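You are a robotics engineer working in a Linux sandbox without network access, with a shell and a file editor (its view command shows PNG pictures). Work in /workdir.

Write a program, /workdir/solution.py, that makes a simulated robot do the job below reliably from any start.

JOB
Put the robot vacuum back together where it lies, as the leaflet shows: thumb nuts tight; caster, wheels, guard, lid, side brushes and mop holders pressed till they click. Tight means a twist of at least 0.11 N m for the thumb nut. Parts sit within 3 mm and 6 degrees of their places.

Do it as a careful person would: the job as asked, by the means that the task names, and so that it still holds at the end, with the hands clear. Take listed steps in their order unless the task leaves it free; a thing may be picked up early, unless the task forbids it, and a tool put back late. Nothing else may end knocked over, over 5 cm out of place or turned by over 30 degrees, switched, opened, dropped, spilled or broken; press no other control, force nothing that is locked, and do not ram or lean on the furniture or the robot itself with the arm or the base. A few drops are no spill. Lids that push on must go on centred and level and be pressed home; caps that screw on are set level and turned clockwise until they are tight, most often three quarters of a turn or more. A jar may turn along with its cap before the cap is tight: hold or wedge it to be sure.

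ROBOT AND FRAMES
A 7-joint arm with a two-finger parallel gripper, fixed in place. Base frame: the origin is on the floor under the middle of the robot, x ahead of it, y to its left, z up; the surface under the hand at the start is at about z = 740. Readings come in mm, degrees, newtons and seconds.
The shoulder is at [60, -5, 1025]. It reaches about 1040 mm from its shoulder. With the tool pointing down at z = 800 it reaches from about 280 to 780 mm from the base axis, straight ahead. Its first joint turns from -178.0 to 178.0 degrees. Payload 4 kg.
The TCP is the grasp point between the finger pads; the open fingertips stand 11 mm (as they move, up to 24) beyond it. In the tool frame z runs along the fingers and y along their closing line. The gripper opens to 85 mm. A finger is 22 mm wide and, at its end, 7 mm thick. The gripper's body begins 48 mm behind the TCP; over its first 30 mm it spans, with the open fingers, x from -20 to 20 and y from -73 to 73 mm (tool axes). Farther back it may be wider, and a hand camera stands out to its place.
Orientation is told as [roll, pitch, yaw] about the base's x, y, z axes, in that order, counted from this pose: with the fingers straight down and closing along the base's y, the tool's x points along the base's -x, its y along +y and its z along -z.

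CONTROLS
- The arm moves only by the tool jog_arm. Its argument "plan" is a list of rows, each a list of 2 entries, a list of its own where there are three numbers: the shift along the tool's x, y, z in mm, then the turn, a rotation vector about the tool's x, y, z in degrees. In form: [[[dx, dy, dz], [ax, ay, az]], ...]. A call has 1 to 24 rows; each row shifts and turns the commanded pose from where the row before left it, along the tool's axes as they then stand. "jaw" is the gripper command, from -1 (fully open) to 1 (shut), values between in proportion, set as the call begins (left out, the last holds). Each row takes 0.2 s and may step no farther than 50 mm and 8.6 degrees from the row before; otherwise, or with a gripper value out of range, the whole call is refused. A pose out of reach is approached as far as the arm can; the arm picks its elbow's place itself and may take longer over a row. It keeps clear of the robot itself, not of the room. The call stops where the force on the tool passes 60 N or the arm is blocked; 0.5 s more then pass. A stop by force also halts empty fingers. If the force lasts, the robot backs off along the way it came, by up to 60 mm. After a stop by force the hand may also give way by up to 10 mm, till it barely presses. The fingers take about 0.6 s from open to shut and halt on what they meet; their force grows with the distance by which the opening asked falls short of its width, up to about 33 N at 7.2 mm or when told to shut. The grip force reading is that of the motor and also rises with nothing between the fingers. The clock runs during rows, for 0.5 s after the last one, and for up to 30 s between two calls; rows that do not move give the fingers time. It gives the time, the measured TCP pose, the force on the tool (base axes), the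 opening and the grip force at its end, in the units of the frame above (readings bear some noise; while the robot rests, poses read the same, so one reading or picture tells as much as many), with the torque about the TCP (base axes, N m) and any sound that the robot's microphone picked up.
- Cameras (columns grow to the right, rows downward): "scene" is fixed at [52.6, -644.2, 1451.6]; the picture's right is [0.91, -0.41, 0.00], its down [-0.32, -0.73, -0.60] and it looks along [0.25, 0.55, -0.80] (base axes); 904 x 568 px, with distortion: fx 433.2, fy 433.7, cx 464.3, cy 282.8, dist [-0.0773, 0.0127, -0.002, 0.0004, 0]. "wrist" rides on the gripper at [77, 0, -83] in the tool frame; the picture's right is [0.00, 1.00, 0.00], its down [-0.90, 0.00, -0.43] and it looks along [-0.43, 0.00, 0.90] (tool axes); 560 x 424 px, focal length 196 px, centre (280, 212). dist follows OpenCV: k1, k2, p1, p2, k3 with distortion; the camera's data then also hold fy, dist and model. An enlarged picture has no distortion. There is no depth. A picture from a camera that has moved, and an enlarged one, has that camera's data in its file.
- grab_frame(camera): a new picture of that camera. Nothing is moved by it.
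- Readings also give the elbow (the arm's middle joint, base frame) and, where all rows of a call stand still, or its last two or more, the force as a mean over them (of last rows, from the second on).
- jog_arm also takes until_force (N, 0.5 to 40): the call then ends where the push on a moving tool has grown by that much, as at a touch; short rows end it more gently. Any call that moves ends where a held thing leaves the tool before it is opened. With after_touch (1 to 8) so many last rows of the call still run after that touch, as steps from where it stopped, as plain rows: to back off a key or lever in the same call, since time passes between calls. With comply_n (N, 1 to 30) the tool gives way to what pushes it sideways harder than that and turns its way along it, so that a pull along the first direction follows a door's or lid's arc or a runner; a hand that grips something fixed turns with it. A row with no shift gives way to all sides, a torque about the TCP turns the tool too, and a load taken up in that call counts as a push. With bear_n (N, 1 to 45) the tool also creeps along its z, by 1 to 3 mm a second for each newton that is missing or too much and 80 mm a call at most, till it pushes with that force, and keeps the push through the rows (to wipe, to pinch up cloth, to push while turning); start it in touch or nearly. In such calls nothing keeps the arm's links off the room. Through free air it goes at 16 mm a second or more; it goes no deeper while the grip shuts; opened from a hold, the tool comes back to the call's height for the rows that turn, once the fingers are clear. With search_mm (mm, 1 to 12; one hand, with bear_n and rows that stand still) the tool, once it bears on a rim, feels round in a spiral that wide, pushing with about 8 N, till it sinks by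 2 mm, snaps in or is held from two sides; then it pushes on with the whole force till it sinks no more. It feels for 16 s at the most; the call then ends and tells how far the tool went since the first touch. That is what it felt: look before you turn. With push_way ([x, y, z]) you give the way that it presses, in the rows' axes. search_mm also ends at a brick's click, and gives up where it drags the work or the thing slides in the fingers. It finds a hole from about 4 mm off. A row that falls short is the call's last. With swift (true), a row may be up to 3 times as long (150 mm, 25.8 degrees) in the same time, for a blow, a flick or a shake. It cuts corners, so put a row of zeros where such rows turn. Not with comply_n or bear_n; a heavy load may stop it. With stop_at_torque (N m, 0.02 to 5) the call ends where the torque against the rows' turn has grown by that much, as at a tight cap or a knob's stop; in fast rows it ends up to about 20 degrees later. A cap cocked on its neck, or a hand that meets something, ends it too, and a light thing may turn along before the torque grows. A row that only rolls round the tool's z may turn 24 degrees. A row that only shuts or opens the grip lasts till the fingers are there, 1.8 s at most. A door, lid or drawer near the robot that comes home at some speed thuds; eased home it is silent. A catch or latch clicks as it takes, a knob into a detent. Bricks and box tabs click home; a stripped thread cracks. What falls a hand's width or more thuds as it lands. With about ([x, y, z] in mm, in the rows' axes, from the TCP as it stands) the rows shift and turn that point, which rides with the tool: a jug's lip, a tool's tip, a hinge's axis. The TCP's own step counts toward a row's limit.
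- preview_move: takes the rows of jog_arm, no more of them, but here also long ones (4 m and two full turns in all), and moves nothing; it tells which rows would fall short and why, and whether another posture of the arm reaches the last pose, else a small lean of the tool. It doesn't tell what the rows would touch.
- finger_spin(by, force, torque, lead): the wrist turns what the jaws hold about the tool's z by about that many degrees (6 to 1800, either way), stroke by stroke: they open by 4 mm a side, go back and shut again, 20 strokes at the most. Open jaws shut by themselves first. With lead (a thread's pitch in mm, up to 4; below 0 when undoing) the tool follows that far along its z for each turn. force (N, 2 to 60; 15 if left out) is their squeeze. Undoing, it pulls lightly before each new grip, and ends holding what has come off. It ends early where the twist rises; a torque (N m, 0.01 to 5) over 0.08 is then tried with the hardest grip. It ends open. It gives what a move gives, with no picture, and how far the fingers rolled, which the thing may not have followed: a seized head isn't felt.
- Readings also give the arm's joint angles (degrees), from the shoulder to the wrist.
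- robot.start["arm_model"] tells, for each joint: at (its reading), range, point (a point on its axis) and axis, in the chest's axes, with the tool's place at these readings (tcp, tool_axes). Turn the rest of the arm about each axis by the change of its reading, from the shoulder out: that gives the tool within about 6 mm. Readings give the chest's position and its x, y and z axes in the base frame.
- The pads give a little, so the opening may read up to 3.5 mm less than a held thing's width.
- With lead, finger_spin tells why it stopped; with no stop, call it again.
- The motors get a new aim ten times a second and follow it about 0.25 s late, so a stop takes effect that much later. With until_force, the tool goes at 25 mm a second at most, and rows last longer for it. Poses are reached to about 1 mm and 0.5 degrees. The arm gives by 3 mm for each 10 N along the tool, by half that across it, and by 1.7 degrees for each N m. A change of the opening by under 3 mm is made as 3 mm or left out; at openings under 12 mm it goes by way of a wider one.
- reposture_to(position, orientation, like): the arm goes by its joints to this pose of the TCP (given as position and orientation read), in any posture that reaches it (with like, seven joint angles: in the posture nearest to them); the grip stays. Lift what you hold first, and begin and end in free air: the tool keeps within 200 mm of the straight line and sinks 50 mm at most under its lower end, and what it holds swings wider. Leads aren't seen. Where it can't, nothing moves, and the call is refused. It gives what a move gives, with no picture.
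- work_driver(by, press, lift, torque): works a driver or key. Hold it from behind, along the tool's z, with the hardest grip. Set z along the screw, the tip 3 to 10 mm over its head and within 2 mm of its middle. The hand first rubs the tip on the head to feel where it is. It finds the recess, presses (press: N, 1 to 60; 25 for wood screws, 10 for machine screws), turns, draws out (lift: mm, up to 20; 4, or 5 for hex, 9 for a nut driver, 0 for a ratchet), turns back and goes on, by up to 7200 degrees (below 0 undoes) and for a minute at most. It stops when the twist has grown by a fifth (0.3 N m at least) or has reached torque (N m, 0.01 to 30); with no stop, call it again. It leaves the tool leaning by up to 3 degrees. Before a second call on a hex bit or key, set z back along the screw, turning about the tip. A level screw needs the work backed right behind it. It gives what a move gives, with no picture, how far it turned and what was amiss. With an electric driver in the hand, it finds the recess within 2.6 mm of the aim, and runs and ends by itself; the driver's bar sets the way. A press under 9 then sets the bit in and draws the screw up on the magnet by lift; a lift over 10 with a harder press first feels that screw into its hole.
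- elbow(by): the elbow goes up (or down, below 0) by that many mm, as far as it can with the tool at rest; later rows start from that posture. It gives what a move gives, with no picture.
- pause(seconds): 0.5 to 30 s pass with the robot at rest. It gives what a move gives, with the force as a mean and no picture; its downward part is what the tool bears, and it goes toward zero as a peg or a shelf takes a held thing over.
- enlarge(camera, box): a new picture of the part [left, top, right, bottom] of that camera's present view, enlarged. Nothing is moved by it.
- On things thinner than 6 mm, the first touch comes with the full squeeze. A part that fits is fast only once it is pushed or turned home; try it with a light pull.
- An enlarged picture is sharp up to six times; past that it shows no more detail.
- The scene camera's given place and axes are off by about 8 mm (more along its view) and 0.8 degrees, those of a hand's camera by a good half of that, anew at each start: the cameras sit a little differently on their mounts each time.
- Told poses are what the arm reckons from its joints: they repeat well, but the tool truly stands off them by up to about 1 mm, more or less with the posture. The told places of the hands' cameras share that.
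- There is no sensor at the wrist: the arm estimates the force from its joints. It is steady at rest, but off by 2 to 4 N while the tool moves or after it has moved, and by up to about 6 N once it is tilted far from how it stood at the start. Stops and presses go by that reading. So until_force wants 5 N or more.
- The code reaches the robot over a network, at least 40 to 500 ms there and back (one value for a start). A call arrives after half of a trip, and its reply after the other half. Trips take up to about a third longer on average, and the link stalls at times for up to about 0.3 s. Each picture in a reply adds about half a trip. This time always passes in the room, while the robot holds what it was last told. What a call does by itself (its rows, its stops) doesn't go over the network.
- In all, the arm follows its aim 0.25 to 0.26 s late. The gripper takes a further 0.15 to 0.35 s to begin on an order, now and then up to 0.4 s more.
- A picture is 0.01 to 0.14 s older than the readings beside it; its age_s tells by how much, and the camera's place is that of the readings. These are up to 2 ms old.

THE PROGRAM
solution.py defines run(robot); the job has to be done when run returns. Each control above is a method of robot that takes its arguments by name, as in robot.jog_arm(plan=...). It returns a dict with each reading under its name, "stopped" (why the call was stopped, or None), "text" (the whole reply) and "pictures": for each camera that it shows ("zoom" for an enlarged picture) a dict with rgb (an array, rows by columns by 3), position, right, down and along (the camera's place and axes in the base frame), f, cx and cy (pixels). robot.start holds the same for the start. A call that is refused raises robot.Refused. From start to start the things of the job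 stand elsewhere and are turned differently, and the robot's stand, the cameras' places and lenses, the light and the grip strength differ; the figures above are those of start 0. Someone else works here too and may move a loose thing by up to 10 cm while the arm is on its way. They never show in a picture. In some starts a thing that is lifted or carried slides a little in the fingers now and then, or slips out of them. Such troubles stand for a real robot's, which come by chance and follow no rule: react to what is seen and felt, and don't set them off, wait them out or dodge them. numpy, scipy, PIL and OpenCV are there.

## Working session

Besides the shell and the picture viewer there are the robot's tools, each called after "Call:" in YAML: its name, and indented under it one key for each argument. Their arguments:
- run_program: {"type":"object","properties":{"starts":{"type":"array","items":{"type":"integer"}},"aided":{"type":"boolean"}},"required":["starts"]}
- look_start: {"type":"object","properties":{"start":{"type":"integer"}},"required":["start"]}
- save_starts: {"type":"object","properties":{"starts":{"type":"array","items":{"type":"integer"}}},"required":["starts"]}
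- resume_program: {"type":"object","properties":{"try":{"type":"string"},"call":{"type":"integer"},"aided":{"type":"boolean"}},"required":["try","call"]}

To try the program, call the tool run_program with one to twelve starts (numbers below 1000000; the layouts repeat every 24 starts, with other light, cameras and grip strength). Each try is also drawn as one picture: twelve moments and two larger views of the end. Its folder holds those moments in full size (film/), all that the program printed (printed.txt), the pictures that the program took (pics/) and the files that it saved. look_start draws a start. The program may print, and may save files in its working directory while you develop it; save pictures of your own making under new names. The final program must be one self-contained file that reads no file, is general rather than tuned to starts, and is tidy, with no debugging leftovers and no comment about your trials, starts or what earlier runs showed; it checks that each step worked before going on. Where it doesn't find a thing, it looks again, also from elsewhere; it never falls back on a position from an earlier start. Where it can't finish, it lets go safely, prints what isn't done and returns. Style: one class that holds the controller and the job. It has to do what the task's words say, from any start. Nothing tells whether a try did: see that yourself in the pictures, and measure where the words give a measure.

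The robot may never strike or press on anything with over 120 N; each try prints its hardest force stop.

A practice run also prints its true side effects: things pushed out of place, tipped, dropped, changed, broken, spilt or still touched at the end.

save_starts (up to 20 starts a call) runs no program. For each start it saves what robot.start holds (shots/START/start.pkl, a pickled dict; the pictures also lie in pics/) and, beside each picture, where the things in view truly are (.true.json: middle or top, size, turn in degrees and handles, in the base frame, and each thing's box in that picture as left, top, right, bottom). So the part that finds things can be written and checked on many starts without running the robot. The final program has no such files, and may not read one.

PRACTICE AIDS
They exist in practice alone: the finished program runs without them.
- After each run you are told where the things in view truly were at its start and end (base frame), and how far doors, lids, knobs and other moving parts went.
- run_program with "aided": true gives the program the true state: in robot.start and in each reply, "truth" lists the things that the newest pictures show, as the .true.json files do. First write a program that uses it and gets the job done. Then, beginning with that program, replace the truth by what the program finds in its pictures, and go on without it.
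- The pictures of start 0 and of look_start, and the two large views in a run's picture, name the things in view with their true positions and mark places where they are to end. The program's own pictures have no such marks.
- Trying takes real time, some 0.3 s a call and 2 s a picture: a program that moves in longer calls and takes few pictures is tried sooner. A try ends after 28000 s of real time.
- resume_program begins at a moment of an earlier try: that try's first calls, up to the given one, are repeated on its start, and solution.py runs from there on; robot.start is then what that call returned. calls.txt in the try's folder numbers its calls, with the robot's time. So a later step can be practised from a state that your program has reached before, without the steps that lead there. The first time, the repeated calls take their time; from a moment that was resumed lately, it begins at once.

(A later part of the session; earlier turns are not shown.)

Call:
run_program:
  starts: [1,4,6,7,17,21]
  aided: true

```text
start 1: the program ran to its end; ended at 85 s after 45 calls; force stops 0; side effects: none; picture: runs/009_start1/film.png
truly, at the start (base frame, mm): robot vacuum middle [580.0, 20.0, 780.0], turned -90.0 degrees; battery pack middle [559.0, 572.0, 755.0], turned -107.0 degrees; battery cover middle [622.0, 421.0, 747.0], turned -87.0 degrees; brush roller middle [405.0, 401.0, 754.0], turned 82.0 degrees; water cartridge middle [424.0, -466.0, 756.0], turned 0.0 degrees; dust cassette middle [435.0, -214.0, 760.0], turned -95.0 degrees; foam filter middle [525.0, -240.0, 746.0], turned -1.0 degrees; pleated filter middle [424.0, -351.0, 747.0], turned 105.0 degrees; mop pad middle [725.0, -217.0, 747.0], turned -62.0 degrees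; mop pad middle [816.0, -305.0, 747.0], turned -77.0 degrees; thumb nut middle [866.0, 364.0, 746.0], turned -133.0 degrees; thumb nut middle [482.0, 464.0, 746.0], turned 66.0 degrees; ball caster middle [656.0, 282.0, 755.0], turned -3.0 degrees; drive wheel middle [742.0, 255.0, 758.0], turned -7.0 degrees; drive wheel middle [802.0, 462.0, 758.0], turned -41.0 degrees; roller guard middle [496.0, 318.0, 748.0], turned -97.0 degrees
truly, at the end (base frame, mm): robot vacuum middle [580.0, 20.0, 780.0], turned -90.0 degrees; battery pack middle [559.0, 572.0, 755.0], turned -107.0 degrees; battery cover middle [622.0, 421.0, 747.0], turned -87.0 degrees; brush roller middle [405.0, 401.0, 754.0], turned 82.0 degrees; water cartridge middle [424.0, -466.0, 756.0], turned 0.0 degrees; dust cassette middle [435.0, -214.0, 760.0], turned -95.0 degrees; foam filter middle [525.0, -240.0, 746.0], turned -1.0 degrees; pleated filter middle [424.0, -351.0, 747.0], turned 105.0 degrees; mop pad middle [725.0, -217.0, 747.0], turned -62.0 degrees; mop pad middle [816.0, -305.0, 747.0], turned -77.0 degrees; thumb nut middle [866.0, 364.0, 746.0], turned -133.0 degrees; thumb nut middle [482.0, 464.0, 746.0], turned 66.0 degrees; ball caster middle [656.0, 282.0, 755.0], turned -3.0 degrees; drive wheel middle [742.0, 255.0, 758.0], turned -7.0 degrees; drive wheel middle [802.0, 462.0, 758.0], turned -41.0 degrees; roller guard middle [496.0, 318.0, 748.0], turned -97.0 degrees

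start 4: the program ran to its end; ended at 84 s after 45 calls; force stops 0; side effects: none; picture: runs/009_start4/film.png
truly, at the start (base frame, mm): robot vacuum middle [567.0, 210.0, 780.0], turned -89.0 degrees; battery pack middle [763.0, 503.0, 755.0], turned -108.0 degrees; battery cover middle [642.0, 686.0, 747.0], turned 176.0 degrees; brush roller middle [346.0, 502.0, 754.0], turned -90.0 degrees; water cartridge middle [678.0, -287.0, 756.0], turned 2.0 degrees; dust cassette middle [366.0, -50.0, 760.0], turned 48.0 degrees; foam filter middle [481.0, -45.0, 746.0], turned -103.0 degrees; pleated filter middle [461.0, -179.0, 747.0], turned -163.0 degrees; mop pad middle [717.0, -5.0, 747.0], turned -92.0 degrees; mop pad middle [696.0, -83.0, 747.0], turned -89.0 degrees; thumb nut middle [696.0, 443.0, 746.0], turned 27.0 degrees; thumb nut middle [672.0, 557.0, 746.0], turned -68.0 degrees; ball caster middle [337.0, 620.0, 755.0], turned 15.0 degrees; drive wheel middle [588.0, 460.0, 758.0], turned -105.0 degrees; drive wheel middle [383.0, 787.0, 758.0], turned 16.0 degrees; roller guard middle [461.0, 570.0, 748.0], turned -82.0 degrees
truly, at the end (base frame, mm): robot vacuum middle [567.0, 210.0, 780.0], turned -89.0 degrees; battery pack middle [763.0, 503.0, 755.0], turned -108.0 degrees; battery cover middle [642.0, 686.0, 747.0], turned 176.0 degrees; brush roller middle [346.0, 502.0, 754.0], turned -90.0 degrees; water cartridge middle [678.0, -287.0, 756.0], turned 2.0 degrees; dust cassette middle [366.0, -50.0, 760.0], turned 48.0 degrees; foam filter middle [481.0, -45.0, 746.0], turned -103.0 degrees; pleated filter middle [461.0, -179.0, 747.0], turned -163.0 degrees; mop pad middle [717.0, -5.0, 747.0], turned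 -92.0 degrees; mop pad middle [696.0, -83.0, 747.0], turned -89.0 degrees; thumb nut middle [696.0, 443.0, 746.0], turned 27.0 degrees; thumb nut middle [672.0, 557.0, 746.0], turned -68.0 degrees; ball caster middle [337.0, 620.0, 755.0], turned 15.0 degrees; drive wheel middle [588.0, 460.0, 758.0], turned -105.0 degrees; drive wheel middle [383.0, 787.0, 758.0], turned 16.0 degrees; roller guard middle [461.0, 570.0, 748.0], turned -82.0 degrees

start 6: the program ran to its end; ended at 70 s after 45 calls; force stops 0; side effects: none; picture: runs/009_start6/film.png
truly, at the start (base frame, mm): robot vacuum middle [588.0, -74.0, 780.0], turned -178.0 degrees; battery pack middle [665.0, 419.0, 755.0], turned 144.0 degrees; battery cover middle [477.0, 460.0, 747.0], turned 96.0 degrees; brush roller middle [346.0, 139.0, 754.0], turned -88.0 degrees; water cartridge middle [420.0, -385.0, 756.0], turned -88.0 degrees; dust cassette middle [359.0, -273.0, 760.0], turned -85.0 degrees; foam filter middle [486.0, -333.0, 746.0], turned -68.0 degrees; pleated filter middle [435.0, -504.0, 747.0], turned -68.0 degrees; mop pad middle [710.0, -331.0, 747.0], turned -160.0 degrees; mop pad middle [683.0, -426.0, 747.0], turned -59.0 degrees; thumb nut middle [353.0, 398.0, 746.0], turned -179.0 degrees; thumb nut middle [575.0, 380.0, 746.0], turned 153.0 degrees; ball caster middle [526.0, 310.0, 755.0], turned 97.0 degrees; drive wheel middle [701.0, 166.0, 758.0], turned 139.0 degrees; drive wheel middle [703.0, 274.0, 758.0], turned 94.0 degrees; roller guard middle [439.0, 219.0, 748.0], turned -85.0 degrees
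truly, at the end (base frame, mm): robot vacuum middle [588.0, -74.0, 780.0], turned -178.0 degrees; battery pack middle [665.0, 419.0, 755.0], turned 144.0 degrees; battery cover middle [477.0, 460.0, 747.0], turned 96.0 degrees; brush roller middle [346.0, 139.0, 754.0], turned -88.0 degrees; water cartridge middle [420.0, -385.0, 756.0], turned -88.0 degrees; dust cassette middle [359.0, -273.0, 760.0], turned -85.0 degrees; foam filter middle [486.0, -333.0, 746.0], turned -68.0 degrees; pleated filter middle [435.0, -504.0, 747.0], turned -68.0 degrees; mop pad middle [710.0, -331.0, 747.0], turned -160.0 degrees; mop pad middle [683.0, -426.0, 747.0], turned -59.0 degrees; thumb nut middle [353.0, 398.0, 746.0], turned -179.0 degrees; thumb nut middle [575.0, 380.0, 746.0], turned 153.0 degrees; ball caster middle [526.0, 310.0, 755.0], turned 97.0 degrees; drive wheel middle [701.0, 166.0, 758.0], turned 139.0 degrees; drive wheel middle [703.0, 274.0, 758.0], turned 94.0 degrees; roller guard middle [439.0, 219.0, 748.0], turned -85.0 degrees

start 7: the program ran to its end; ended at 84 s after 45 calls; force stops 0; side effects: none; picture: runs/009_start7/film.png
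truly, at the start (base frame, mm): robot vacuum middle [487.0, 215.0, 780.0], turned -89.0 degrees; battery pack middle [454.0, 431.0, 755.0], turned -177.0 degrees; battery cover middle [439.0, 557.0, 747.0], turned -84.0 degrees; brush roller middle [246.0, 463.0, 754.0], turned 83.0 degrees; water cartridge middle [787.0, -45.0, 756.0], turned -176.0 degrees; dust cassette middle [256.0, 3.0, 760.0], turned -77.0 degrees; foam filter middle [356.0, -37.0, 746.0], turned -106.0 degrees; pleated filter middle [269.0, -110.0, 747.0], turned -91.0 degrees; mop pad middle [620.0, -14.0, 747.0], turned -101.0 degrees; mop pad middle [562.0, -149.0, 747.0], turned -79.0 degrees; thumb nut middle [422.0, 773.0, 746.0], turned -65.0 degrees; thumb nut middle [306.0, 752.0, 746.0], turned -125.0 degrees; ball caster middle [253.0, 692.0, 755.0], turned 95.0 degrees; drive wheel middle [583.0, 483.0, 758.0], turned -135.0 degrees; drive wheel middle [667.0, 607.0, 758.0], turned 87.0 degrees; roller guard middle [344.0, 566.0, 748.0], turned -88.0 degrees
truly, at the end (base frame, mm): robot vacuum middle [487.0, 215.0, 780.0], turned -89.0 degrees; battery pack middle [454.0, 431.0, 755.0], turned -177.0 degrees; battery cover middle [439.0, 557.0, 747.0], turned -84.0 degrees; brush roller middle [246.0, 463.0, 754.0], turned 83.0 degrees; water cartridge middle [787.0, -45.0, 756.0], turned -176.0 degrees; thumb nut middle [422.0, 773.0, 746.0], turned -65.0 degrees; thumb nut middle [306.0, 752.0, 746.0], turned -125.0 degrees; ball caster middle [253.0, 692.0, 755.0], turned 95.0 degrees; drive wheel middle [583.0, 483.0, 758.0], turned -135.0 degrees; drive wheel middle [667.0, 607.0, 758.0], turned 87.0 degrees; roller guard middle [344.0, 566.0, 748.0], turned -88.0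 degrees; side brush middle [701.0, -200.0, 748.0], turned 151.0 degrees; mop holder middle [483.0, -34.0, 748.0], turned -100.0 degrees

start 17: the program ran to its end; ended at 74 s after 45 calls; force stops 0; side effects: none; picture: runs/009_start17/film.png
truly, at the start (base frame, mm): robot vacuum middle [514.0, -75.0, 780.0], turned -90.0 degrees; battery pack middle [553.0, 151.0, 755.0], turned 12.0 degrees; battery cover middle [651.0, 453.0, 747.0], turned 170.0 degrees; brush roller middle [360.0, 213.0, 754.0], turned -94.0 degrees; water cartridge middle [375.0, -436.0, 756.0], turned 22.0 degrees; dust cassette middle [375.0, -316.0, 760.0], turned -85.0 degrees; foam filter middle [708.0, -417.0, 746.0], turned -124.0 degrees; pleated filter middle [470.0, -413.0, 747.0], turned -103.0 degrees; mop pad middle [702.0, -298.0, 747.0], turned -67.0 degrees; mop pad middle [834.0, -614.0, 747.0], turned -97.0 degrees; thumb nut middle [434.0, 489.0, 746.0], turned -64.0 degrees; thumb nut middle [648.0, 370.0, 746.0], turned 165.0 degrees; ball caster middle [636.0, 140.0, 755.0], turned -81.0 degrees; drive wheel middle [759.0, 167.0, 758.0], turned -95.0 degrees; drive wheel middle [551.0, 323.0, 758.0], turned -127.0 degrees; roller guard middle [441.0, 235.0, 748.0], turned -85.0 degrees
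truly, at the end (base frame, mm): robot vacuum middle [514.0, -75.0, 780.0], turned -90.0 degrees; battery pack middle [553.0, 151.0, 755.0], turned 12.0 degrees; battery cover middle [651.0, 453.0, 747.0], turned 170.0 degrees; brush roller middle [360.0, 213.0, 754.0], turned -94.0 degrees; water cartridge middle [375.0, -436.0, 756.0], turned 22.0 degrees; dust cassette middle [375.0, -316.0, 760.0], turned -85.0 degrees; foam filter middle [708.0, -417.0, 746.0], turned -124.0 degrees; mop pad middle [702.0, -298.0, 747.0], turned -67.0 degrees; mop pad middle [834.0, -614.0, 747.0], turned -97.0 degrees; thumb nut middle [434.0, 489.0, 746.0], turned -64.0 degrees; thumb nut middle [648.0, 370.0, 746.0], turned 165.0 degrees; ball caster middle [636.0, 140.0, 755.0], turned -81.0 degrees; drive wheel middle [759.0, 167.0, 758.0], turned -95.0 degrees; drive wheel middle [551.0, 323.0, 758.0], turned -127.0 degrees; roller guard middle [441.0, 235.0, 748.0], turned -85.0 degrees; side brush middle [377.0, -553.0, 748.0], turned -98.0 degrees

start 21: the program ran to its end; ended at 76 s after 45 calls; force stops 0; side effects: none; picture: runs/009_start21/film.png
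truly, at the start (base frame, mm): robot vacuum middle [389.0, -290.0, 780.0], turned -135.0 degrees; battery pack middle [690.0, -223.0, 755.0], turned -72.0 degrees; battery cover middle [653.0, 118.0, 747.0], turned 169.0 degrees; brush roller middle [468.0, 34.0, 754.0], turned -144.0 degrees; water cartridge middle [52.0, -568.0, 756.0], turned -127.0 degrees; dust cassette middle [109.0, -351.0, 760.0], turned -147.0 degrees; foam filter middle [190.0, -440.0, 746.0], turned -144.0 degrees; pleated filter middle [-23.0, -657.0, 747.0], turned 74.0 degrees; mop pad middle [125.0, -505.0, 747.0], turned 61.0 degrees; mop pad middle [314.0, -623.0, 747.0], turned 179.0 degrees; thumb nut middle [779.0, -140.0, 746.0], turned -138.0 degrees; thumb nut middle [779.0, 9.0, 746.0], turned 156.0 degrees; ball caster middle [637.0, -50.0, 755.0], turned -86.0 degrees; drive wheel middle [601.0, -145.0, 758.0], turned -166.0 degrees; drive wheel middle [707.0, -95.0, 758.0], turned 84.0 degrees; roller guard middle [536.0, -31.0, 748.0], turned -132.0 degrees
truly, at the end (base frame, mm): robot vacuum middle [389.0, -290.0, 780.0], turned -135.0 degrees; battery pack middle [690.0, -223.0, 755.0], turned -72.0 degrees; battery cover middle [653.0, 118.0, 747.0], turned 169.0 degrees; brush roller middle [468.0, 34.0, 754.0], turned -144.0 degrees; water cartridge middle [52.0, -568.0, 756.0], turned -127.0 degrees; dust cassette middle [109.0, -351.0, 760.0], turned -147.0 degrees; foam filter middle [190.0, -440.0, 746.0], turned -144.0 degrees; pleated filter middle [-23.0, -657.0, 747.0], turned 74.0 degrees; mop pad middle [125.0, -505.0, 747.0], turned 61.0 degrees; mop pad middle [314.0, -623.0, 747.0], turned 179.0 degrees; thumb nut middle [779.0, -140.0, 746.0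], turned -138.0 degrees; thumb nut middle [779.0, 9.0, 746.0], turned 156.0 degrees; ball caster middle [637.0, -50.0, 755.0], turned -86.0 degrees; drive wheel middle [601.0, -145.0, 758.0], turned -166.0 degrees; drive wheel middle [707.0, -95.0, 758.0], turned 84.0 degrees; roller guard middle [536.0, -31.0, 748.0], turned -132.0 degrees
```

```bash
cd /workdir; ls -la . dev runs | head -100; cat dev/p1_geom.py
```

```text
.:
total 32
drwxr-xr-x  7 agent agent 4096 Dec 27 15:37 .
drwxr-xr-x 22 root  root  4096 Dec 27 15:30 ..
drwxr-xr-x  3 agent agent 4096 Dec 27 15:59 dev
drwxr-xr-x  2 agent agent 4096 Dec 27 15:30 pics
drwxr-xr-x 14 agent agent 4096 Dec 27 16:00 runs
drwxr-xr-x 30 agent agent 4096 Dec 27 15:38 shots
-rw-r--r--  1 agent agent   70 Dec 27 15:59 solution.py
drwxr-xr-x  3 agent agent 4096 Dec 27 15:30 start0

dev:
total 117948
drwxr-xr-x 3 agent agent     4096 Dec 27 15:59 .
drwxr-xr-x 7 agent agent     4096 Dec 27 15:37 ..
drwxr-xr-x 2 agent agent     4096 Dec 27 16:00 __pycache__
-rw-r--r-- 1 agent agent     3595 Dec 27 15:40 base.py
-rw-r--r-- 1 agent agent     2595 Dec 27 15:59 collect.py
-rw-r--r-- 1 agent agent     5268 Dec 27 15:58 fitparts.py
-rw-r--r-- 1 agent agent     2869 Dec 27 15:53 fitvac.py
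-rw-r--r-- 1 agent agent      216 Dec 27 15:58 lens0.npy
-rw-r--r-- 1 agent agent      708 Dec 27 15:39 mont.py
-rw-r--r-- 1 agent agent    13737 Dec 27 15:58 p1_geom.py
-rw-r--r-- 1 agent agent     8429 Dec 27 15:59 p2_things.py
-rw-r--r-- 1 agent agent      430 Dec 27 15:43 showp.py
-rw-r--r-- 1 agent agent 71272657 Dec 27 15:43 survey0.pkl
-rw-r--r-- 1 agent agent 49424193 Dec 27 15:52 survey1.pkl
-rw-r--r-- 1 agent agent      232 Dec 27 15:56 truth.py

runs:
total 56
drwxr-xr-x 14 agent agent 4096 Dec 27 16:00 .
drwxr-xr-x  7 agent agent 4096 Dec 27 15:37 ..
drwxr-xr-x  4 agent agent 4096 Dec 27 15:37 002_start0
drwxr-xr-x  4 agent agent 4096 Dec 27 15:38 004_start0
drwxr-xr-x  4 agent agent 4096 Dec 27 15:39 005_start0
drwxr-xr-x  4 agent agent 4096 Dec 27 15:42 006_start0
drwxr-xr-x  4 agent agent 4096 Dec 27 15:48 007_start0
drwxr-xr-x  4 agent agent 4096 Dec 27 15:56 008_start0
drwxr-xr-x  4 agent agent 4096 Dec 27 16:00 009_start1
drwxr-xr-x  4 agent agent 4096 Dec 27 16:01 009_start17
drwxr-xr-x  4 agent agent 4096 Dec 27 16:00 009_start21
drwxr-xr-x  4 agent agent 4096 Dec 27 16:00 009_start4
drwxr-xr-x  4 agent agent 4096 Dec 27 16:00 009_start6
drwxr-xr-x  4 agent agent 4096 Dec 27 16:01 009_start7
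"""Reassembles the robot vacuum in the order of its leaflet.

Every thing is a small model of boxes and rods. Colours in the wrist camera say roughly where
a thing is, its edges say exactly where. The same fit calibrates the camera on the vacuum,
measures how a part sits in the fingers and checks it in its seat.
Lengths are mm, angles degrees, poses 4x4 matrices in the base frame unless said otherwise.
"""
from types import SimpleNamespace as Record

import cv2
import numpy as np
from scipy.optimize import least_squares
from scipy.spatial.transform import Rotation

EYE = np.eye(3)
UP = EYE[2]


# ---------------------------------------------------------------- poses

def turn(axis, degrees):
    return Rotation.from_rotvec(np.radians(degrees) * np.asarray(axis, float)).as_matrix()


def rotvec(rotation):
    return Rotation.from_matrix(rotation).as_rotvec(degrees=True)


def pose(position=(0, 0, 0), rotation=EYE):
    frame = np.eye(4)
    frame[:3, :3], frame[:3, 3] = rotation, position
    return frame


def flat(x, y, z, yaw=0.0):
    return pose((x, y, z), turn(UP, yaw))


def inverse(frame):
    return pose(-frame[:3, :3].T @ frame[:3, 3], frame[:3, :3].T)


def apply(frame, points):
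    return np.asarray(points, float) @ frame[:3, :3].T + frame[:3, 3]


def shifted(frame, offset):
    return pose(frame[:3, 3] + offset, frame[:3, :3])


def nudged(frame, step):
    """The frame shifted by step[:3] and turned about its own origin by step[3:]."""
    return pose(frame[:3, 3] + step[:3], turn(step[3:], 1.0) @ frame[:3, :3])


def difference(frame, origin):
    """The step that nudges origin onto frame."""
    return np.r_[frame[:3, 3] - origin[:3, 3], rotvec(frame[:3, :3] @ origin[:3, :3].T)]


def heading(vector):
    return np.degrees(np.arctan2(vector[1], vector[0]))


def wrap(angle, period=360.0):
    return (angle + period / 2) % period - period / 2


def unit(vectors):
    return vectors / np.maximum(np.linalg.norm(vectors, axis=-1, keepdims=True), 1e-9)


def norm(vector):
    return float(np.linalg.norm(vector))


# ---------------------------------------------------------------- shapes

def box(size, foot, colour, at=(0, 0), bevel=0.0, hole=None, yaw=0.0):
    """A box standing at height foot; hole is the length and width of a shaft through it."""
    return Record(round=False, half=np.array(size) / 2, frame=flat(*at, foot + size[2] / 2, yaw),
                  colour=colour, bevel=bevel, hole=None if hole is None else np.array(hole) / 2)


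def rod(diameter, length, foot, colour, at=(0, 0), bevel=0.0, hole=None, axis=EYE):
    """A cylinder standing at height foot, then turned about its middle by axis."""
    solid = box((diameter, diameter, length), foot, colour, at, bevel, hole and (hole, hole))
    solid.round, solid.frame = True, solid.frame @ pose(rotation=axis)
    return solid


def spread(length):
    """Evenly spaced stations between -1 and 1 for an edge of this length."""
    count = max(2, int(round(length / 2.5)))
    return (np.arange(count) + 0.5) / count * 2 - 1


def edge_rows(points, tangent, first, second, bevel=0.0):
    """Edge samples: core point, tangent, the normals of the two faces, the bevel's radius."""
    columns = np.broadcast_arrays(points - bevel * (first + second), tangent, first, second)
    return np.c_[np.hstack(columns), np.full(len(points), bevel)]


def outline(half, height, rounded=False, top=1, wall=0, bevel=0.0):
    """Edge samples round a level rectangle or circle; wall is 1 outside, -1 in a hole, 0 for paint."""
    if rounded:
        angle = spread(2 * np.pi * half[0]) * np.pi
        out = np.c_[np.cos(angle), np.sin(angle), 0 * angle]
        points = out * half[0]
    else:
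        sides = [(sign * EYE[k], EYE[1 - k] * half[1 - k] * 0.94, half[k]) for k in (0, 1) for sign in (1, -1)]
        runs = [np.outer(spread(2 * norm(along)), along) + normal * far for normal, along, far in sides]
        out = np.vstack([np.tile(side[0], (len(run), 1)) for side, run in zip(sides, runs)])
        points = np.vstack(runs)
    return edge_rows(points + height * UP, np.cross(UP, out), top * UP, wall * out if wall else top * UP, bevel)


def moved_edges(frame, rows):
    turned = (rows[:, :12].reshape(-1, 4, 3) @ frame[:3, :3].T).reshape(-1, 12)
    turned[:, :3] += frame[:3, 3]
    return np.c_[turned, rows[:, 12]]


def paint(size, height, at=(0, 0), yaw=0.0):
    """Edge samples of a level mark: a rectangle, or a disc where size is one number."""
    rounded = np.isscalar(size)
    return moved_edges(flat(*at, 0, yaw), outline(np.broadcast_to(size, 2) / 2, height, rounded))


def solid_edges(solid):
    half, rows = solid.half, []
    for top in (1, -1):
        rows.append(outline(half, top * half[2], solid.round, top, 1, solid.bevel))
        if solid.hole is not None:
            rows.append(outline(solid.hole, top * half[2], solid.round, top, -1))
    upright = np.outer(spread(2 * half[2]) * 0.85, half * UP)
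    for sign in (1, -1):
        if solid.round:
            rows.append(edge_rows(upright, sign * UP, 0 * UP, 0 * UP, half[0]))
        else:
            rows += [edge_rows(upright + half * (sign, other, 0), UP, sign * EYE[0], other * EYE[1], solid.bevel)
                     for other in (1, -1)]
    return moved_edges(solid.frame, np.vstack(rows))


def shape(solids, rough=(), marks=()):
    """A model: solids with true edges, rough solids that only give colour and hide things, marks."""
    edges = [solid_edges(solid) for solid in solids] + list(marks)
    return Record(solids=list(solids) + list(rough), edges=np.vstack(edges) if edges else np.zeros((0, 13)))


def span(half, rounded, origin, rays):
    """Where rays enter and leave a box or an upright cylinder that is centred on zero."""
    safe = np.where(np.abs(rays) < 1e-9, 1e-9, rays)
    one, two = (-half - origin) / safe, (half - origin) / safe
    near, far = np.minimum(one, two).max(1), np.maximum(one, two).min(1)
    if rounded:
        a = np.maximum(safe[:, 0] ** 2 + safe[:, 1] ** 2, 1e-12)
        b = (origin[:2] * safe[:, :2]).sum(1)
        square = b * b - a * (origin[:2] @ origin[:2] - half[0] ** 2)
        root = np.sqrt(np.maximum(square, 0))
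        near = np.where(square > 0, np.maximum(near, (-b - root) / a), np.inf)
        far = np.minimum(far, (-b + root) / a)
    return near, far


def cast(things, origin, rays, grow=0.0):
    """Distance and colour at which each ray first meets one of the (shape, pose) things."""
    depth, colour = np.full(len(rays), np.inf), np.full(len(rays), -1)
    for model, frame in things:
        for solid in model.solids:
            place = frame @ solid.frame
            start, way = (origin - place[:3, 3]) @ place[:3, :3], rays @ place[:3, :3]
            near, far = span(solid.half + grow, solid.round, start, way)
            if solid.hole is not None:
                enter, leave = span(np.r_[solid.hole - grow, 1e4], solid.round, start, way)
                near = np.where((enter < near) & (near < leave), leave, near)
            hit = (near < far) & (near > 0) & (near < depth)
            depth[hit], colour[hit] = near[hit], solid.colour
    return depth, colour


def clearance(things, points):
    """Distance from each point to the nearest of the (shape, pose) things."""
    best = np.full(len(points), np.inf)
    for model, frame in things:
        for solid in model.solids:
            local = np.abs(apply(inverse(frame @ solid.frame), points))
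            if solid.round:
                local = np.c_[np.hypot(local[:, 0], local[:, 1]), np.zeros(len(local)), local[:, 2]]
            gap = local - solid.half
            best = np.minimum(best, np.linalg.norm(np.maximum(gap, 0), axis=1) + np.minimum(gap.max(1), 0))
    return best


# ---------------------------------------------------------------- edges in pictures

def project(view, points):
    local = (points - view.frame[:3, 3]) @ view.frame[:3, :3]
    return view.centre + view.f * local[..., :2] / np.maximum(local[..., 2:], 1.0)


def rays_through(view, pixels):
    return unit(np.c_[(pixels - view.centre) / view.f, np.ones(len(pixels))]) @ view.frame[:3, :3].T


def in_picture(view, pixels, margin=0.0):
    return ((pixels > margin) & (pixels < np.array(view.rgb.shape[1::-1]) - margin)).all(-1)


def visible_edges(view, model, frame, others=()):
    """The model's edge points that the view can see, their tangents, and which are on the outline."""
    rows = moved_edges(frame, model.edges)
    core, tangent, first, second, bevel = np.split(rows, [3, 6, 9, 12], axis=1)
    eye = view.frame[:3, 3]
    sight = unit(eye - core)
    facing = np.c_[(first * sight).sum(1), (second * sight).sum(1)]
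    limb = ~first.any(1)
    rim = limb | (facing.min(1) < 0.08)
    across = unit(np.cross(tangent, sight))
    across *= np.where(limb, 1, np.sign((across * (first + second)).sum(1)))[:, None]
    points = core + bevel * np.where(rim[:, None], across, unit(first + second))
    keep = (limb | (facing.max(1) > 0.08)) & (np.abs((tangent * sight).sum(1)) < 0.95)
    keep &= in_picture(view, project(view, points), 4)
    points, tangent, rim = points[keep], tangent[keep], rim[keep]
    distance, rays = np.linalg.norm(points - eye, axis=1), unit(points - eye)
    keep = cast([(model, frame)], eye, rays, -0.5)[0] > distance - 1.5
    keep &= cast(others, eye, rays, 1.0)[0] > distance - 2.5
    return points[keep], tangent[keep], rim[keep]


def match_edges(view, points, tangent, reach):
    """For each edge point, the best change of colour within reach mm across it in the picture."""
    pixels = project(view, points)
    along = unit(project(view, points + tangent) - pixels)
    normal = along[:, ::-1] * (1, -1)
    scale = view.f / ((points - view.frame[:3, 3]) @ view.frame[:3, 2])
    limit = np.maximum(reach * scale, 2.0)
    steps = np.arange(-int(limit.max()) - 2, int(limit.max()) + 3)
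    profile = 0
    for slide in (-2, 0, 2):
        grid = (pixels + slide * along - 0.5)[:, None] + steps[None, :, None] * normal[:, None]
        profile += cv2.remap(view.smooth, grid.astype(np.float32), None, cv2.INTER_LINEAR, borderMode=cv2.BORDER_REPLICATE)
    slope = np.linalg.norm(profile[:, 2:] - profile[:, :-2], axis=2) / 3
    before, middle, after = slope[:, :-2], slope[:, 1:-1], slope[:, 2:]
    contrast = middle / (profile[:, 2:-2].mean(2) / 3 + 25)
    offsets = steps[2:-2] / limit[:, None]
    merit = np.where((middle >= before) & (middle > after) & (np.abs(offsets) <= 1),
                     np.sqrt(contrast) * np.exp(-offsets ** 2), 0)
    best = (np.arange(len(points)), merit.argmax(1))
    bend = np.minimum(before[best] - 2 * middle[best] + after[best], -1e-6)
    offset = steps[2:-2][best[1]] + np.clip(0.5 * (before[best] - after[best]) / bend, -0.5, 0.5)
    weight = np.where(merit[best] > 0, np.clip(contrast[best] / 0.12 - 0.3, 0, 1), 0)
    return Record(points=points, normal=normal, scale=scale, weight=weight,
                  level=(pixels * normal).sum(1) + offset)


def edge_misses(view, match, points=None):
    """How far, in mm, the model's edge points lie from the edges found for them."""
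    pixels = project(view, match.points if points is None else points)
    return ((pixels * match.normal).sum(1) - match.level) / match.scale


def fit(views, model, frame, doubt, others=(), reaches=(3.0, 2.0, 1.2, 0.7, 0.5), axes=EYE):
    """Refines a pose on the edges in the views; doubt holds its six errors along and about axes.

    Returns the pose and the share of the model's outline that lies on an edge in the pictures.
    """
    guess, support = frame, 0.0
    basis = np.kron(np.eye(2), axes)
    prior = basis / np.square(doubt) @ basis.T
    for reach in reaches:
        seen = [(view, visible_edges(view, model, frame, [*others, *view.hand])) for view in views]
        seen = [(view, match_edges(view, points, tangent, reach), rim)
                for view, (points, tangent, rim) in seen if len(points) > 5]
        if not seen:
            return guess, 0.0
        local = [apply(inverse(frame), match.points) for _, match, _ in seen]
        weight = np.concatenate([match.weight * np.where(rim, 1, 0.6) for _, match, rim in seen])

        def misses(trial):
            return np.concatenate([edge_misses(view, match, apply(trial, points))
                                   for (view, match, _), points in zip(seen, local)])

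        miss = misses(frame)
        slope = np.array([misses(nudged(frame, step)) - miss for step in 0.01 * np.eye(6)]).T / 0.01
        step, drift = np.zeros(6), difference(frame, guess)
        for _ in range(5):
            trust = weight / (1 + ((miss + slope @ step) / (0.35 * reach)) ** 2) ** 2 / 0.8 ** 2
            step = -np.linalg.solve(slope.T * trust @ slope + prior, slope.T * trust @ miss + prior @ drift)
        frame = nudged(frame, step)
        counts = np.concatenate([np.where(rim, 1, 0.3) for _, _, rim in seen])
        near = np.abs(miss + slope @ step) < np.concatenate([0.3 + 0.5 / match.scale for _, match, _ in seen])
        support = float((counts * near * np.concatenate([m.weight > 0.15 for _, m, _ in seen])).sum() / counts.sum())
    return frame, support


def make_view(picture, lens):
    """A picture with its camera's pose, corrected by the calibration lens (a pose in the camera's axes)."""
    axes = np.c_[picture["right"], picture["down"], picture["along"]]
    told = pose(picture["position"], Rotation.from_matrix(axes).as_matrix())
    rgb = np.asarray(picture["rgb"])
    smooth = cv2.GaussianBlur(rgb.astype(np.float32), (0, 0), 0.8)
    return Record(rgb=rgb, smooth=smooth, told=told, frame=told @ lens, f=picture["f"],
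                  centre=np.array([picture["cx"], picture["cy"]]), hand=[])
```

```bash
cd /workdir; cat dev/p2_things.py; cat dev/collect.py; cat dev/truth.py dev/mont.py
```

```text
from p1_geom import *  #DEV


# ---------------------------------------------------------------- the things of the job

WOOD, DARK, LIGHT, RED, YELLOW, GREEN, TEAL, SKY, BLUE, PURPLE, MIXED, UNSEEN = range(12)
ALONG_X, ALONG_Y = turn(EYE[1], 90), turn(EYE[0], 90)
BOTH = (1, -1)
DECK_HEIGHT = 66.0

# The vacuum's frame lies in the middle of its deck, with x toward the caster.
STUDS = [(80, 51 * side) for side in BOTH]
BRUSH_PEGS = [(96, 106 * side) for side in BOTH]
MOP_PEGS = [(-87, 93 * side) for side in BOTH]
WHEEL_BAYS = [(0, 127 * side) for side in BOTH]
POCKETS = [((31, 31), (132, 0)), ((39, 77), (80, 0)), ((27, 71), (-58, 0)), ((57, 99), (-109, 0)),
           *[((89, 37), at) for at in WHEEL_BAYS]]
SENSORS = [((x, y * side), yaw * side) for x, y, yaw in ((137.6, 58.4, 23), (60.8, 136.5, 66), (-131.8, 70.1, 152))
           for side in BOTH]
VACUUM = shape(
    [],
    [rod(330, DECK_HEIGHT - 0.5, -DECK_HEIGHT, MIXED), *[rod(6, 14, 0, MIXED, at) for at in STUDS],
     *[rod(10, 9, 0, MIXED, at) for at in BRUSH_PEGS + MOP_PEGS]],
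    [*[paint(size, 0, at) for size, at in POCKETS], paint((74.7, 187.2), 0), paint((53.8, 137.8), -3.8),
     *[paint(31.9, 0.3, at) for at in BRUSH_PEGS], *[paint(39.8, 0.3, at) for at in MOP_PEGS],
     *[paint((6.6, 15.6), 0.3, at, yaw) for at, yaw in SENSORS]])

# The leaflet's frame lies in the middle of its front foot, with x toward the wall.
LEAFLET_SIZE, LEAFLET_LEAN = (427.0, 304.0), 30.0
LEAFLET_FACE = pose(rotation=turn(EYE[1], LEAFLET_LEAN - 90)) @ pose((LEAFLET_SIZE[1] / 2, 0, 0))
LEAFLET = shape([], [box((*LEAFLET_SIZE[::-1], 3), -3, MIXED), box((150, LEAFLET_SIZE[0], 255), 0, MIXED, (227, 0))],
                [moved_edges(LEAFLET_FACE, paint(LEAFLET_SIZE[::-1], 0))])
LEAFLET.solids[0].frame = LEAFLET_FACE @ LEAFLET.solids[0].frame

# A part's frame lies in the middle of its underside, with x along its length.
SHAPES = {
    "water cartridge": shape([box((70.1, 26.1, 32.1), 0, SKY, bevel=1.6)], [rod(14, 1, 32, LIGHT)], [paint(13.8, 32.8)]),
    "ball caster": shape([box((30.1, 30.1, 30.1), 0, LIGHT, bevel=1.6)], [rod(23, 6, 30, MIXED), rod(16, 5, 36, MIXED)]),
    "battery pack": shape([box((76.1, 38.1, 30.1), 0, BLUE, bevel=1.6)], [box((54.5, 20.7, 0.3), 30, MIXED)],
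                          [paint((54.5, 20.7), 30.2)]),
    "battery cover": shape([box((126, 49.6, 3.5), 0, DARK), box((40, 12, 11.7), 3.5, DARK, bevel=1.6)], [],
                           [paint(7.6, 3.5, (51 * side, 0)) for side in BOTH]),
    "thumb nut": shape([rod(22.2, 12, 0, YELLOW, hole=6.4)]),
    "brush roller": shape([box((12, 28, 22), 0, YELLOW, (76 * side, 0), 1.2) for side in BOTH],
                          [rod(26, 138, 14 - 69, RED, axis=ALONG_X)]),
    "roller guard": shape([box((185.9, 73.7, 4), 0, DARK, hole=(134.3, 38.6)),
                           *[box((36.1, 9.1, 12), 4, MIXED, (0, 24.5 * side), 1.6) for side in BOTH]]),
    "dust cassette": shape([box((98, 56, 40.1), 0, PURPLE, bevel=0.8, hole=(75.3, 43.8))], [box((76, 44, 4), 0, PURPLE)]),
    "foam filter": shape([box((74.2, 42.2, 12.1), 0, DARK, bevel=1.8)]),
    "pleated filter": shape([box((74.1, 42.1, 14.2), 0, GREEN, bevel=1.8)], [box((66, 34, 0.4), 14, LIGHT)],
                            [paint((66.1, 34.1), 14.3)]),
    "cassette lid": shape([box((97.8, 55.9, 3), 4, PURPLE), box((39.7, 12.1, 11.8), 7, PURPLE, bevel=1.6)],
                          [box((74, 42, 4), 0, PURPLE)]),
    "side brush": shape([rod(27, 16, 0, YELLOW, bevel=1.5),
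                         *[box((10, 6, 4), 1, YELLOW, turn(UP, yaw)[:2, 0] * 18, 1, yaw=yaw) for yaw in (0, 120, 240)]],
                        [box((16, 4, 2), 1, MIXED, turn(UP, yaw)[:2, 0] * 31, yaw=yaw) for yaw in (0, 120, 240)]),
    "drive wheel": shape([box((88.1, 36, 30.1), 0, DARK, bevel=1.6), rod(58.6, 18, 33 - 9, DARK, axis=ALONG_Y),
                          rod(37.3, 20.4, 33 - 10.2, LIGHT, axis=ALONG_Y)]),
    "mop holder": shape([rod(72.4, 3.3, 0, TEAL), rod(24, 12.2, 3.3, TEAL, bevel=1.2)]),
    "mop pad": shape([rod(58.4, 13.5, 0, LIGHT, bevel=0.8, hole=25.4)]),
}


# ---------------------------------------------------------------- the arm and its hand

FLIP = np.diag([1.0, -1.0, -1.0])
OPEN = 85.0


def pointing(side, lean=0.0):
    """Tool axes with the camera toward the heading side and the fingers leaning that way from straight down."""
    return turn(UP, side) @ turn(EYE[1], -lean) @ FLIP


def fingertip(opening):
    """How far the fingertips stand beyond the TCP; they swing on links as the hand opens."""
    return np.sqrt(57.15 ** 2 - (opening / 2 - 5.5) ** 2) - 32.9


def hand_shape(opening):
    """What of the hand hides things from its camera, in the tool frame."""
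    tip, inner = fingertip(opening), opening / 2
    return shape([], [box((76, 90, 40), -100, UNSEEN), *[
        box((width, thick, tall), tip - back - tall, UNSEEN, (0, side * (inner + gap + thick / 2)))
        for width, thick, tall, back, gap in ((22, 7.5, 38, 0, 0), (22, 16, 26, 13, 0), (40, 76 - inner, 70, 33, -3))
        for side in BOTH]])


def hand_balls(opening):
    """Balls (x, y, z, radius) in the tool frame that cover the hand and the wrist."""
    tip, inner = fingertip(opening), opening / 2
    balls = [(x, side * (inner + out), tip - back, radius) for side in BOTH
             for x, out, back, radius in ((-8, 3.5, 3.5, 3.5), (0, 3.5, 3.5, 3.5), (8, 3.5, 3.5, 3.5), (-6, 5, 13, 6),
                                          (6, 5, 13, 6), (-4, 8, 25, 9), (4, 8, 25, 9), (-6, 11, 42, 14), (6, 11, 42, 14))]
    balls += [(0, y, -66, 22) for y in (-52, -20, 20, 52)] + [(0, 0, z, 46) for z in range(-112, -330, -35)]
    return np.array(balls + [(84, 0, -98, 27), (62, 28, -165, 32), (62, -28, -165, 32), (-46, 0, -125, 24)])


def arm_sizes(start):
    model = start["arm_model"]
    joints = np.array(model["point"]) + start["chest position"]
    return Record(shoulder=np.r_[joints[0, :2], joints[1, 2]], upper=norm(joints[3] - joints[1]),
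                  fore=norm(joints[5] - joints[3]), hand=norm(np.array(model["tcp"]) - model["point"][5]))


def posture(arm, tool):
    """Joint angles with the elbow straight up, or None where the pose is not comfortably reached."""
    line = tool[:3, 3] - arm.hand * tool[:3, 2] - arm.shoulder
    reach = norm(line)
    if not 255 < reach < arm.upper + arm.fore - 7 or norm(line[:2]) < 150:
        return None
    lift = np.degrees(np.arccos(line[2] / reach) - np.arccos(
        (arm.upper ** 2 + reach ** 2 - arm.fore ** 2) / (2 * arm.upper * reach)))
    elbow = np.degrees(np.arccos((reach ** 2 - arm.upper ** 2 - arm.fore ** 2) / (2 * arm.upper * arm.fore)))
    wrist = (turn(UP, heading(line)) @ turn(EYE[1], lift + elbow)).T @ tool[:3, :3]
    roll, bend = -heading(wrist[:, 2]), np.degrees(np.arccos(np.clip(wrist[2, 2], -1, 1)))
    spin = wrap(180 - heading(wrist[2, :2] * (-1, 1)))
    if abs(roll) > 110 or not 10 < bend < 112 or abs(spin) > 160:
        return None
    return np.array([heading(line), lift, 0, elbow, roll, bend, spin])


def around_shoulder(arm, tool):
    """A pose as bearing, radius, height, lean (two angles) and twist, all seen from the shoulder."""
    line = tool[:3, 3] - arm.shoulder
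    axes = turn(UP, -heading(line)) @ tool[:3, :3]
    lean = unit(np.cross(-UP, axes[:, 2])) * np.degrees(np.arccos(np.clip(-axes[2, 2], -1, 1)))
    return np.r_[heading(line), norm(line[:2]), line[2], lean[:2], heading(turn(-lean, 1.0) @ axes[:, 0])]


def from_shoulder(arm, numbers):
    bearing = turn(UP, numbers[0])
    return pose(arm.shoulder + bearing @ (numbers[1], 0, numbers[2]),
                bearing @ turn(np.r_[numbers[3:5], 0], 1.0) @ pointing(numbers[5]))


def swing(arm, start, goal):
    """Poses from start to goal round the shoulder, twisting the way that the last joint allows."""
    first, last = around_shoulder(arm, start), around_shoulder(arm, goal)
    change = last - first
    travel = norm(np.r_[np.radians(change[0]) * max(first[1], last[1]), change[1:3]])
    count = int(max(travel / 44, norm(np.r_[change[3:5], abs(change[0]) + abs(change[5])]) / 7.5)) + 1
    return [from_shoulder(arm, first + change * (k + 1) / count) for k in range(count)]


def straight(start, goal, stride=44.0):
    change = difference(goal, start)
    count = int(max(norm(change[:3]) / stride, norm(change[3:]) / 7.5)) + 1
    return [nudged(start, change * (k + 1) / count) for k in range(count)]
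from p2_things import *
import pickle
class A:
    def __init__(s,robot):
        s.robot=robot; s.state=robot.start; s.arm=arm_sizes(robot.start); s.aim=s.tool
        s.mount=inverse(s.tool)@make_view(robot.start['pictures']['wrist'],np.eye(4)).told
    @property
    def tool(s): return pose(s.state['position'],Rotation.from_euler('xyz',s.state['orientation'],degrees=True).as_matrix()@np.diag([-1.,1,-1]))
    def follow(s,poses,**k):
        for i in range(0,len(poses),24):
            rows=[]
            for p in poses[i:i+24]:
                d=inverse(s.aim)@p; rows.append([d[:3,3].tolist(),rotvec(d[:3,:3]).tolist()]); s.aim=p
            s.state=s.robot.jog_arm(plan=rows,**k)
            e=difference(s.tool,s.aim)
            if norm(e)>3: print('off',e.round(1),s.state['text']); s.aim=s.tool
    def viewpoint(s,P,D,twist=0,leans=(0,10,-10,20,-20,30,40,50)):
        az=heading(P-s.arm.shoulder)
        for b in leans:
            R=turn(turn(UP,az)[:,1],-b)@pointing(az+twist,10.5)
            ray=turn(turn(UP,az)[:,1],-b)@-UP
            T=pose(P-D*ray-R@s.mount[:3,3],R)
            if posture(s.arm,T) is not None: return T
    def zoom(s,P,size):
        cam=s.tool@s.mount; loc=apply(inverse(cam),P); uv=np.array([280,212])+195.8*loc[:2]/loc[2]
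        k=np.clip(424/(195.8*size/loc[2]),1,6); h=np.array([280,212])/k; uv=np.clip(uv,h,np.array([560,424])-h)
        return s.robot.enlarge(camera='wrist',box=[int(round(v)) for v in np.r_[uv-h,uv+h]])['pictures']['zoom']
def run(robot):
    a=A(robot); D={'start':robot.start,'tiles':[],'cal':[]}
    T=pose((430,0,1130),pointing(0,10)); q=posture(a.arm,T)
    a.state=robot.reposture_to(position=T[:3,3].tolist(),orientation=Rotation.from_matrix(T[:3,:3]@np.diag([-1.,1,-1])).as_euler('xyz',degrees=True).tolist(),like=q.tolist()); a.aim=T
    D['first']=robot.grab_frame(camera='wrist')['pictures']['wrist']
    V=[t for t in robot.start['truth'] if 'vacuum' in t['name']][0]; D['truth']=robot.start['truth']; V=np.r_[V['centre'][:2],806]
    for d,tw,b in ((380,0,0),(290,100,-10),(290,-100,-10),(290,0,28),(290,-60,25),(290,60,25)):
        T=a.viewpoint(V,d,tw,(b,b*.5,0,10,-10,20))
        a.follow(swing(a.arm,a.aim,T)+[T]); D['cal'].append((a.zoom(V,340),a.tool))
    for j,y in enumerate((-480,-240,0,240,480)):
        for x in (330,560,800)[::1 if j%2 else -1]:
            P=np.array([x,V[1]+y,745]); T=a.viewpoint(P,440)
            if T is None: print('no view',P); continue
            a.follow(swing(a.arm,a.aim,T)+[T]); D['tiles'].append((a.zoom(P,390),a.tool))
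    pickle.dump(D,open('data.pkl','wb'))
import json,numpy as np
def truth(s):
    T={}
    for c in('scene','wrist'):
        for t in json.load(open(f'/workdir/shots/{s}/pics/000_{c}.true.json'))['things']: T[(t['name'],tuple(t['centre']))]=t
    return list(T.values())
import sys,glob
from PIL import Image,ImageDraw
def mont(files,cols,out,scale=1.0,rot=0,label=True):
    ims=[Image.open(f).convert('RGB').rotate(rot,expand=True) for f in files]
    w,h=int(ims[0].width*scale),int(ims[0].height*scale)
    W=Image.new('RGB',(w*cols,h*((len(ims)+cols-1)//cols)))
    for i,(im,f) in enumerate(zip(ims,files)):
        k=min(w/im.width,h/im.height); im=im.resize((int(im.width*k),int(im.height*k)),Image.LANCZOS)
        if label: ImageDraw.Draw(im).text((3,3),f.split('/')[-1][:-4],fill=(255,255,0))
        W.paste(im,((i%cols)*w,(i//cols)*h))
    W.save(out)
if __name__=='__main__':
    mont(sys.argv[4:],int(sys.argv[1]),'/tmp/m.png',float(sys.argv[2]),int(sys.argv[3]))
```

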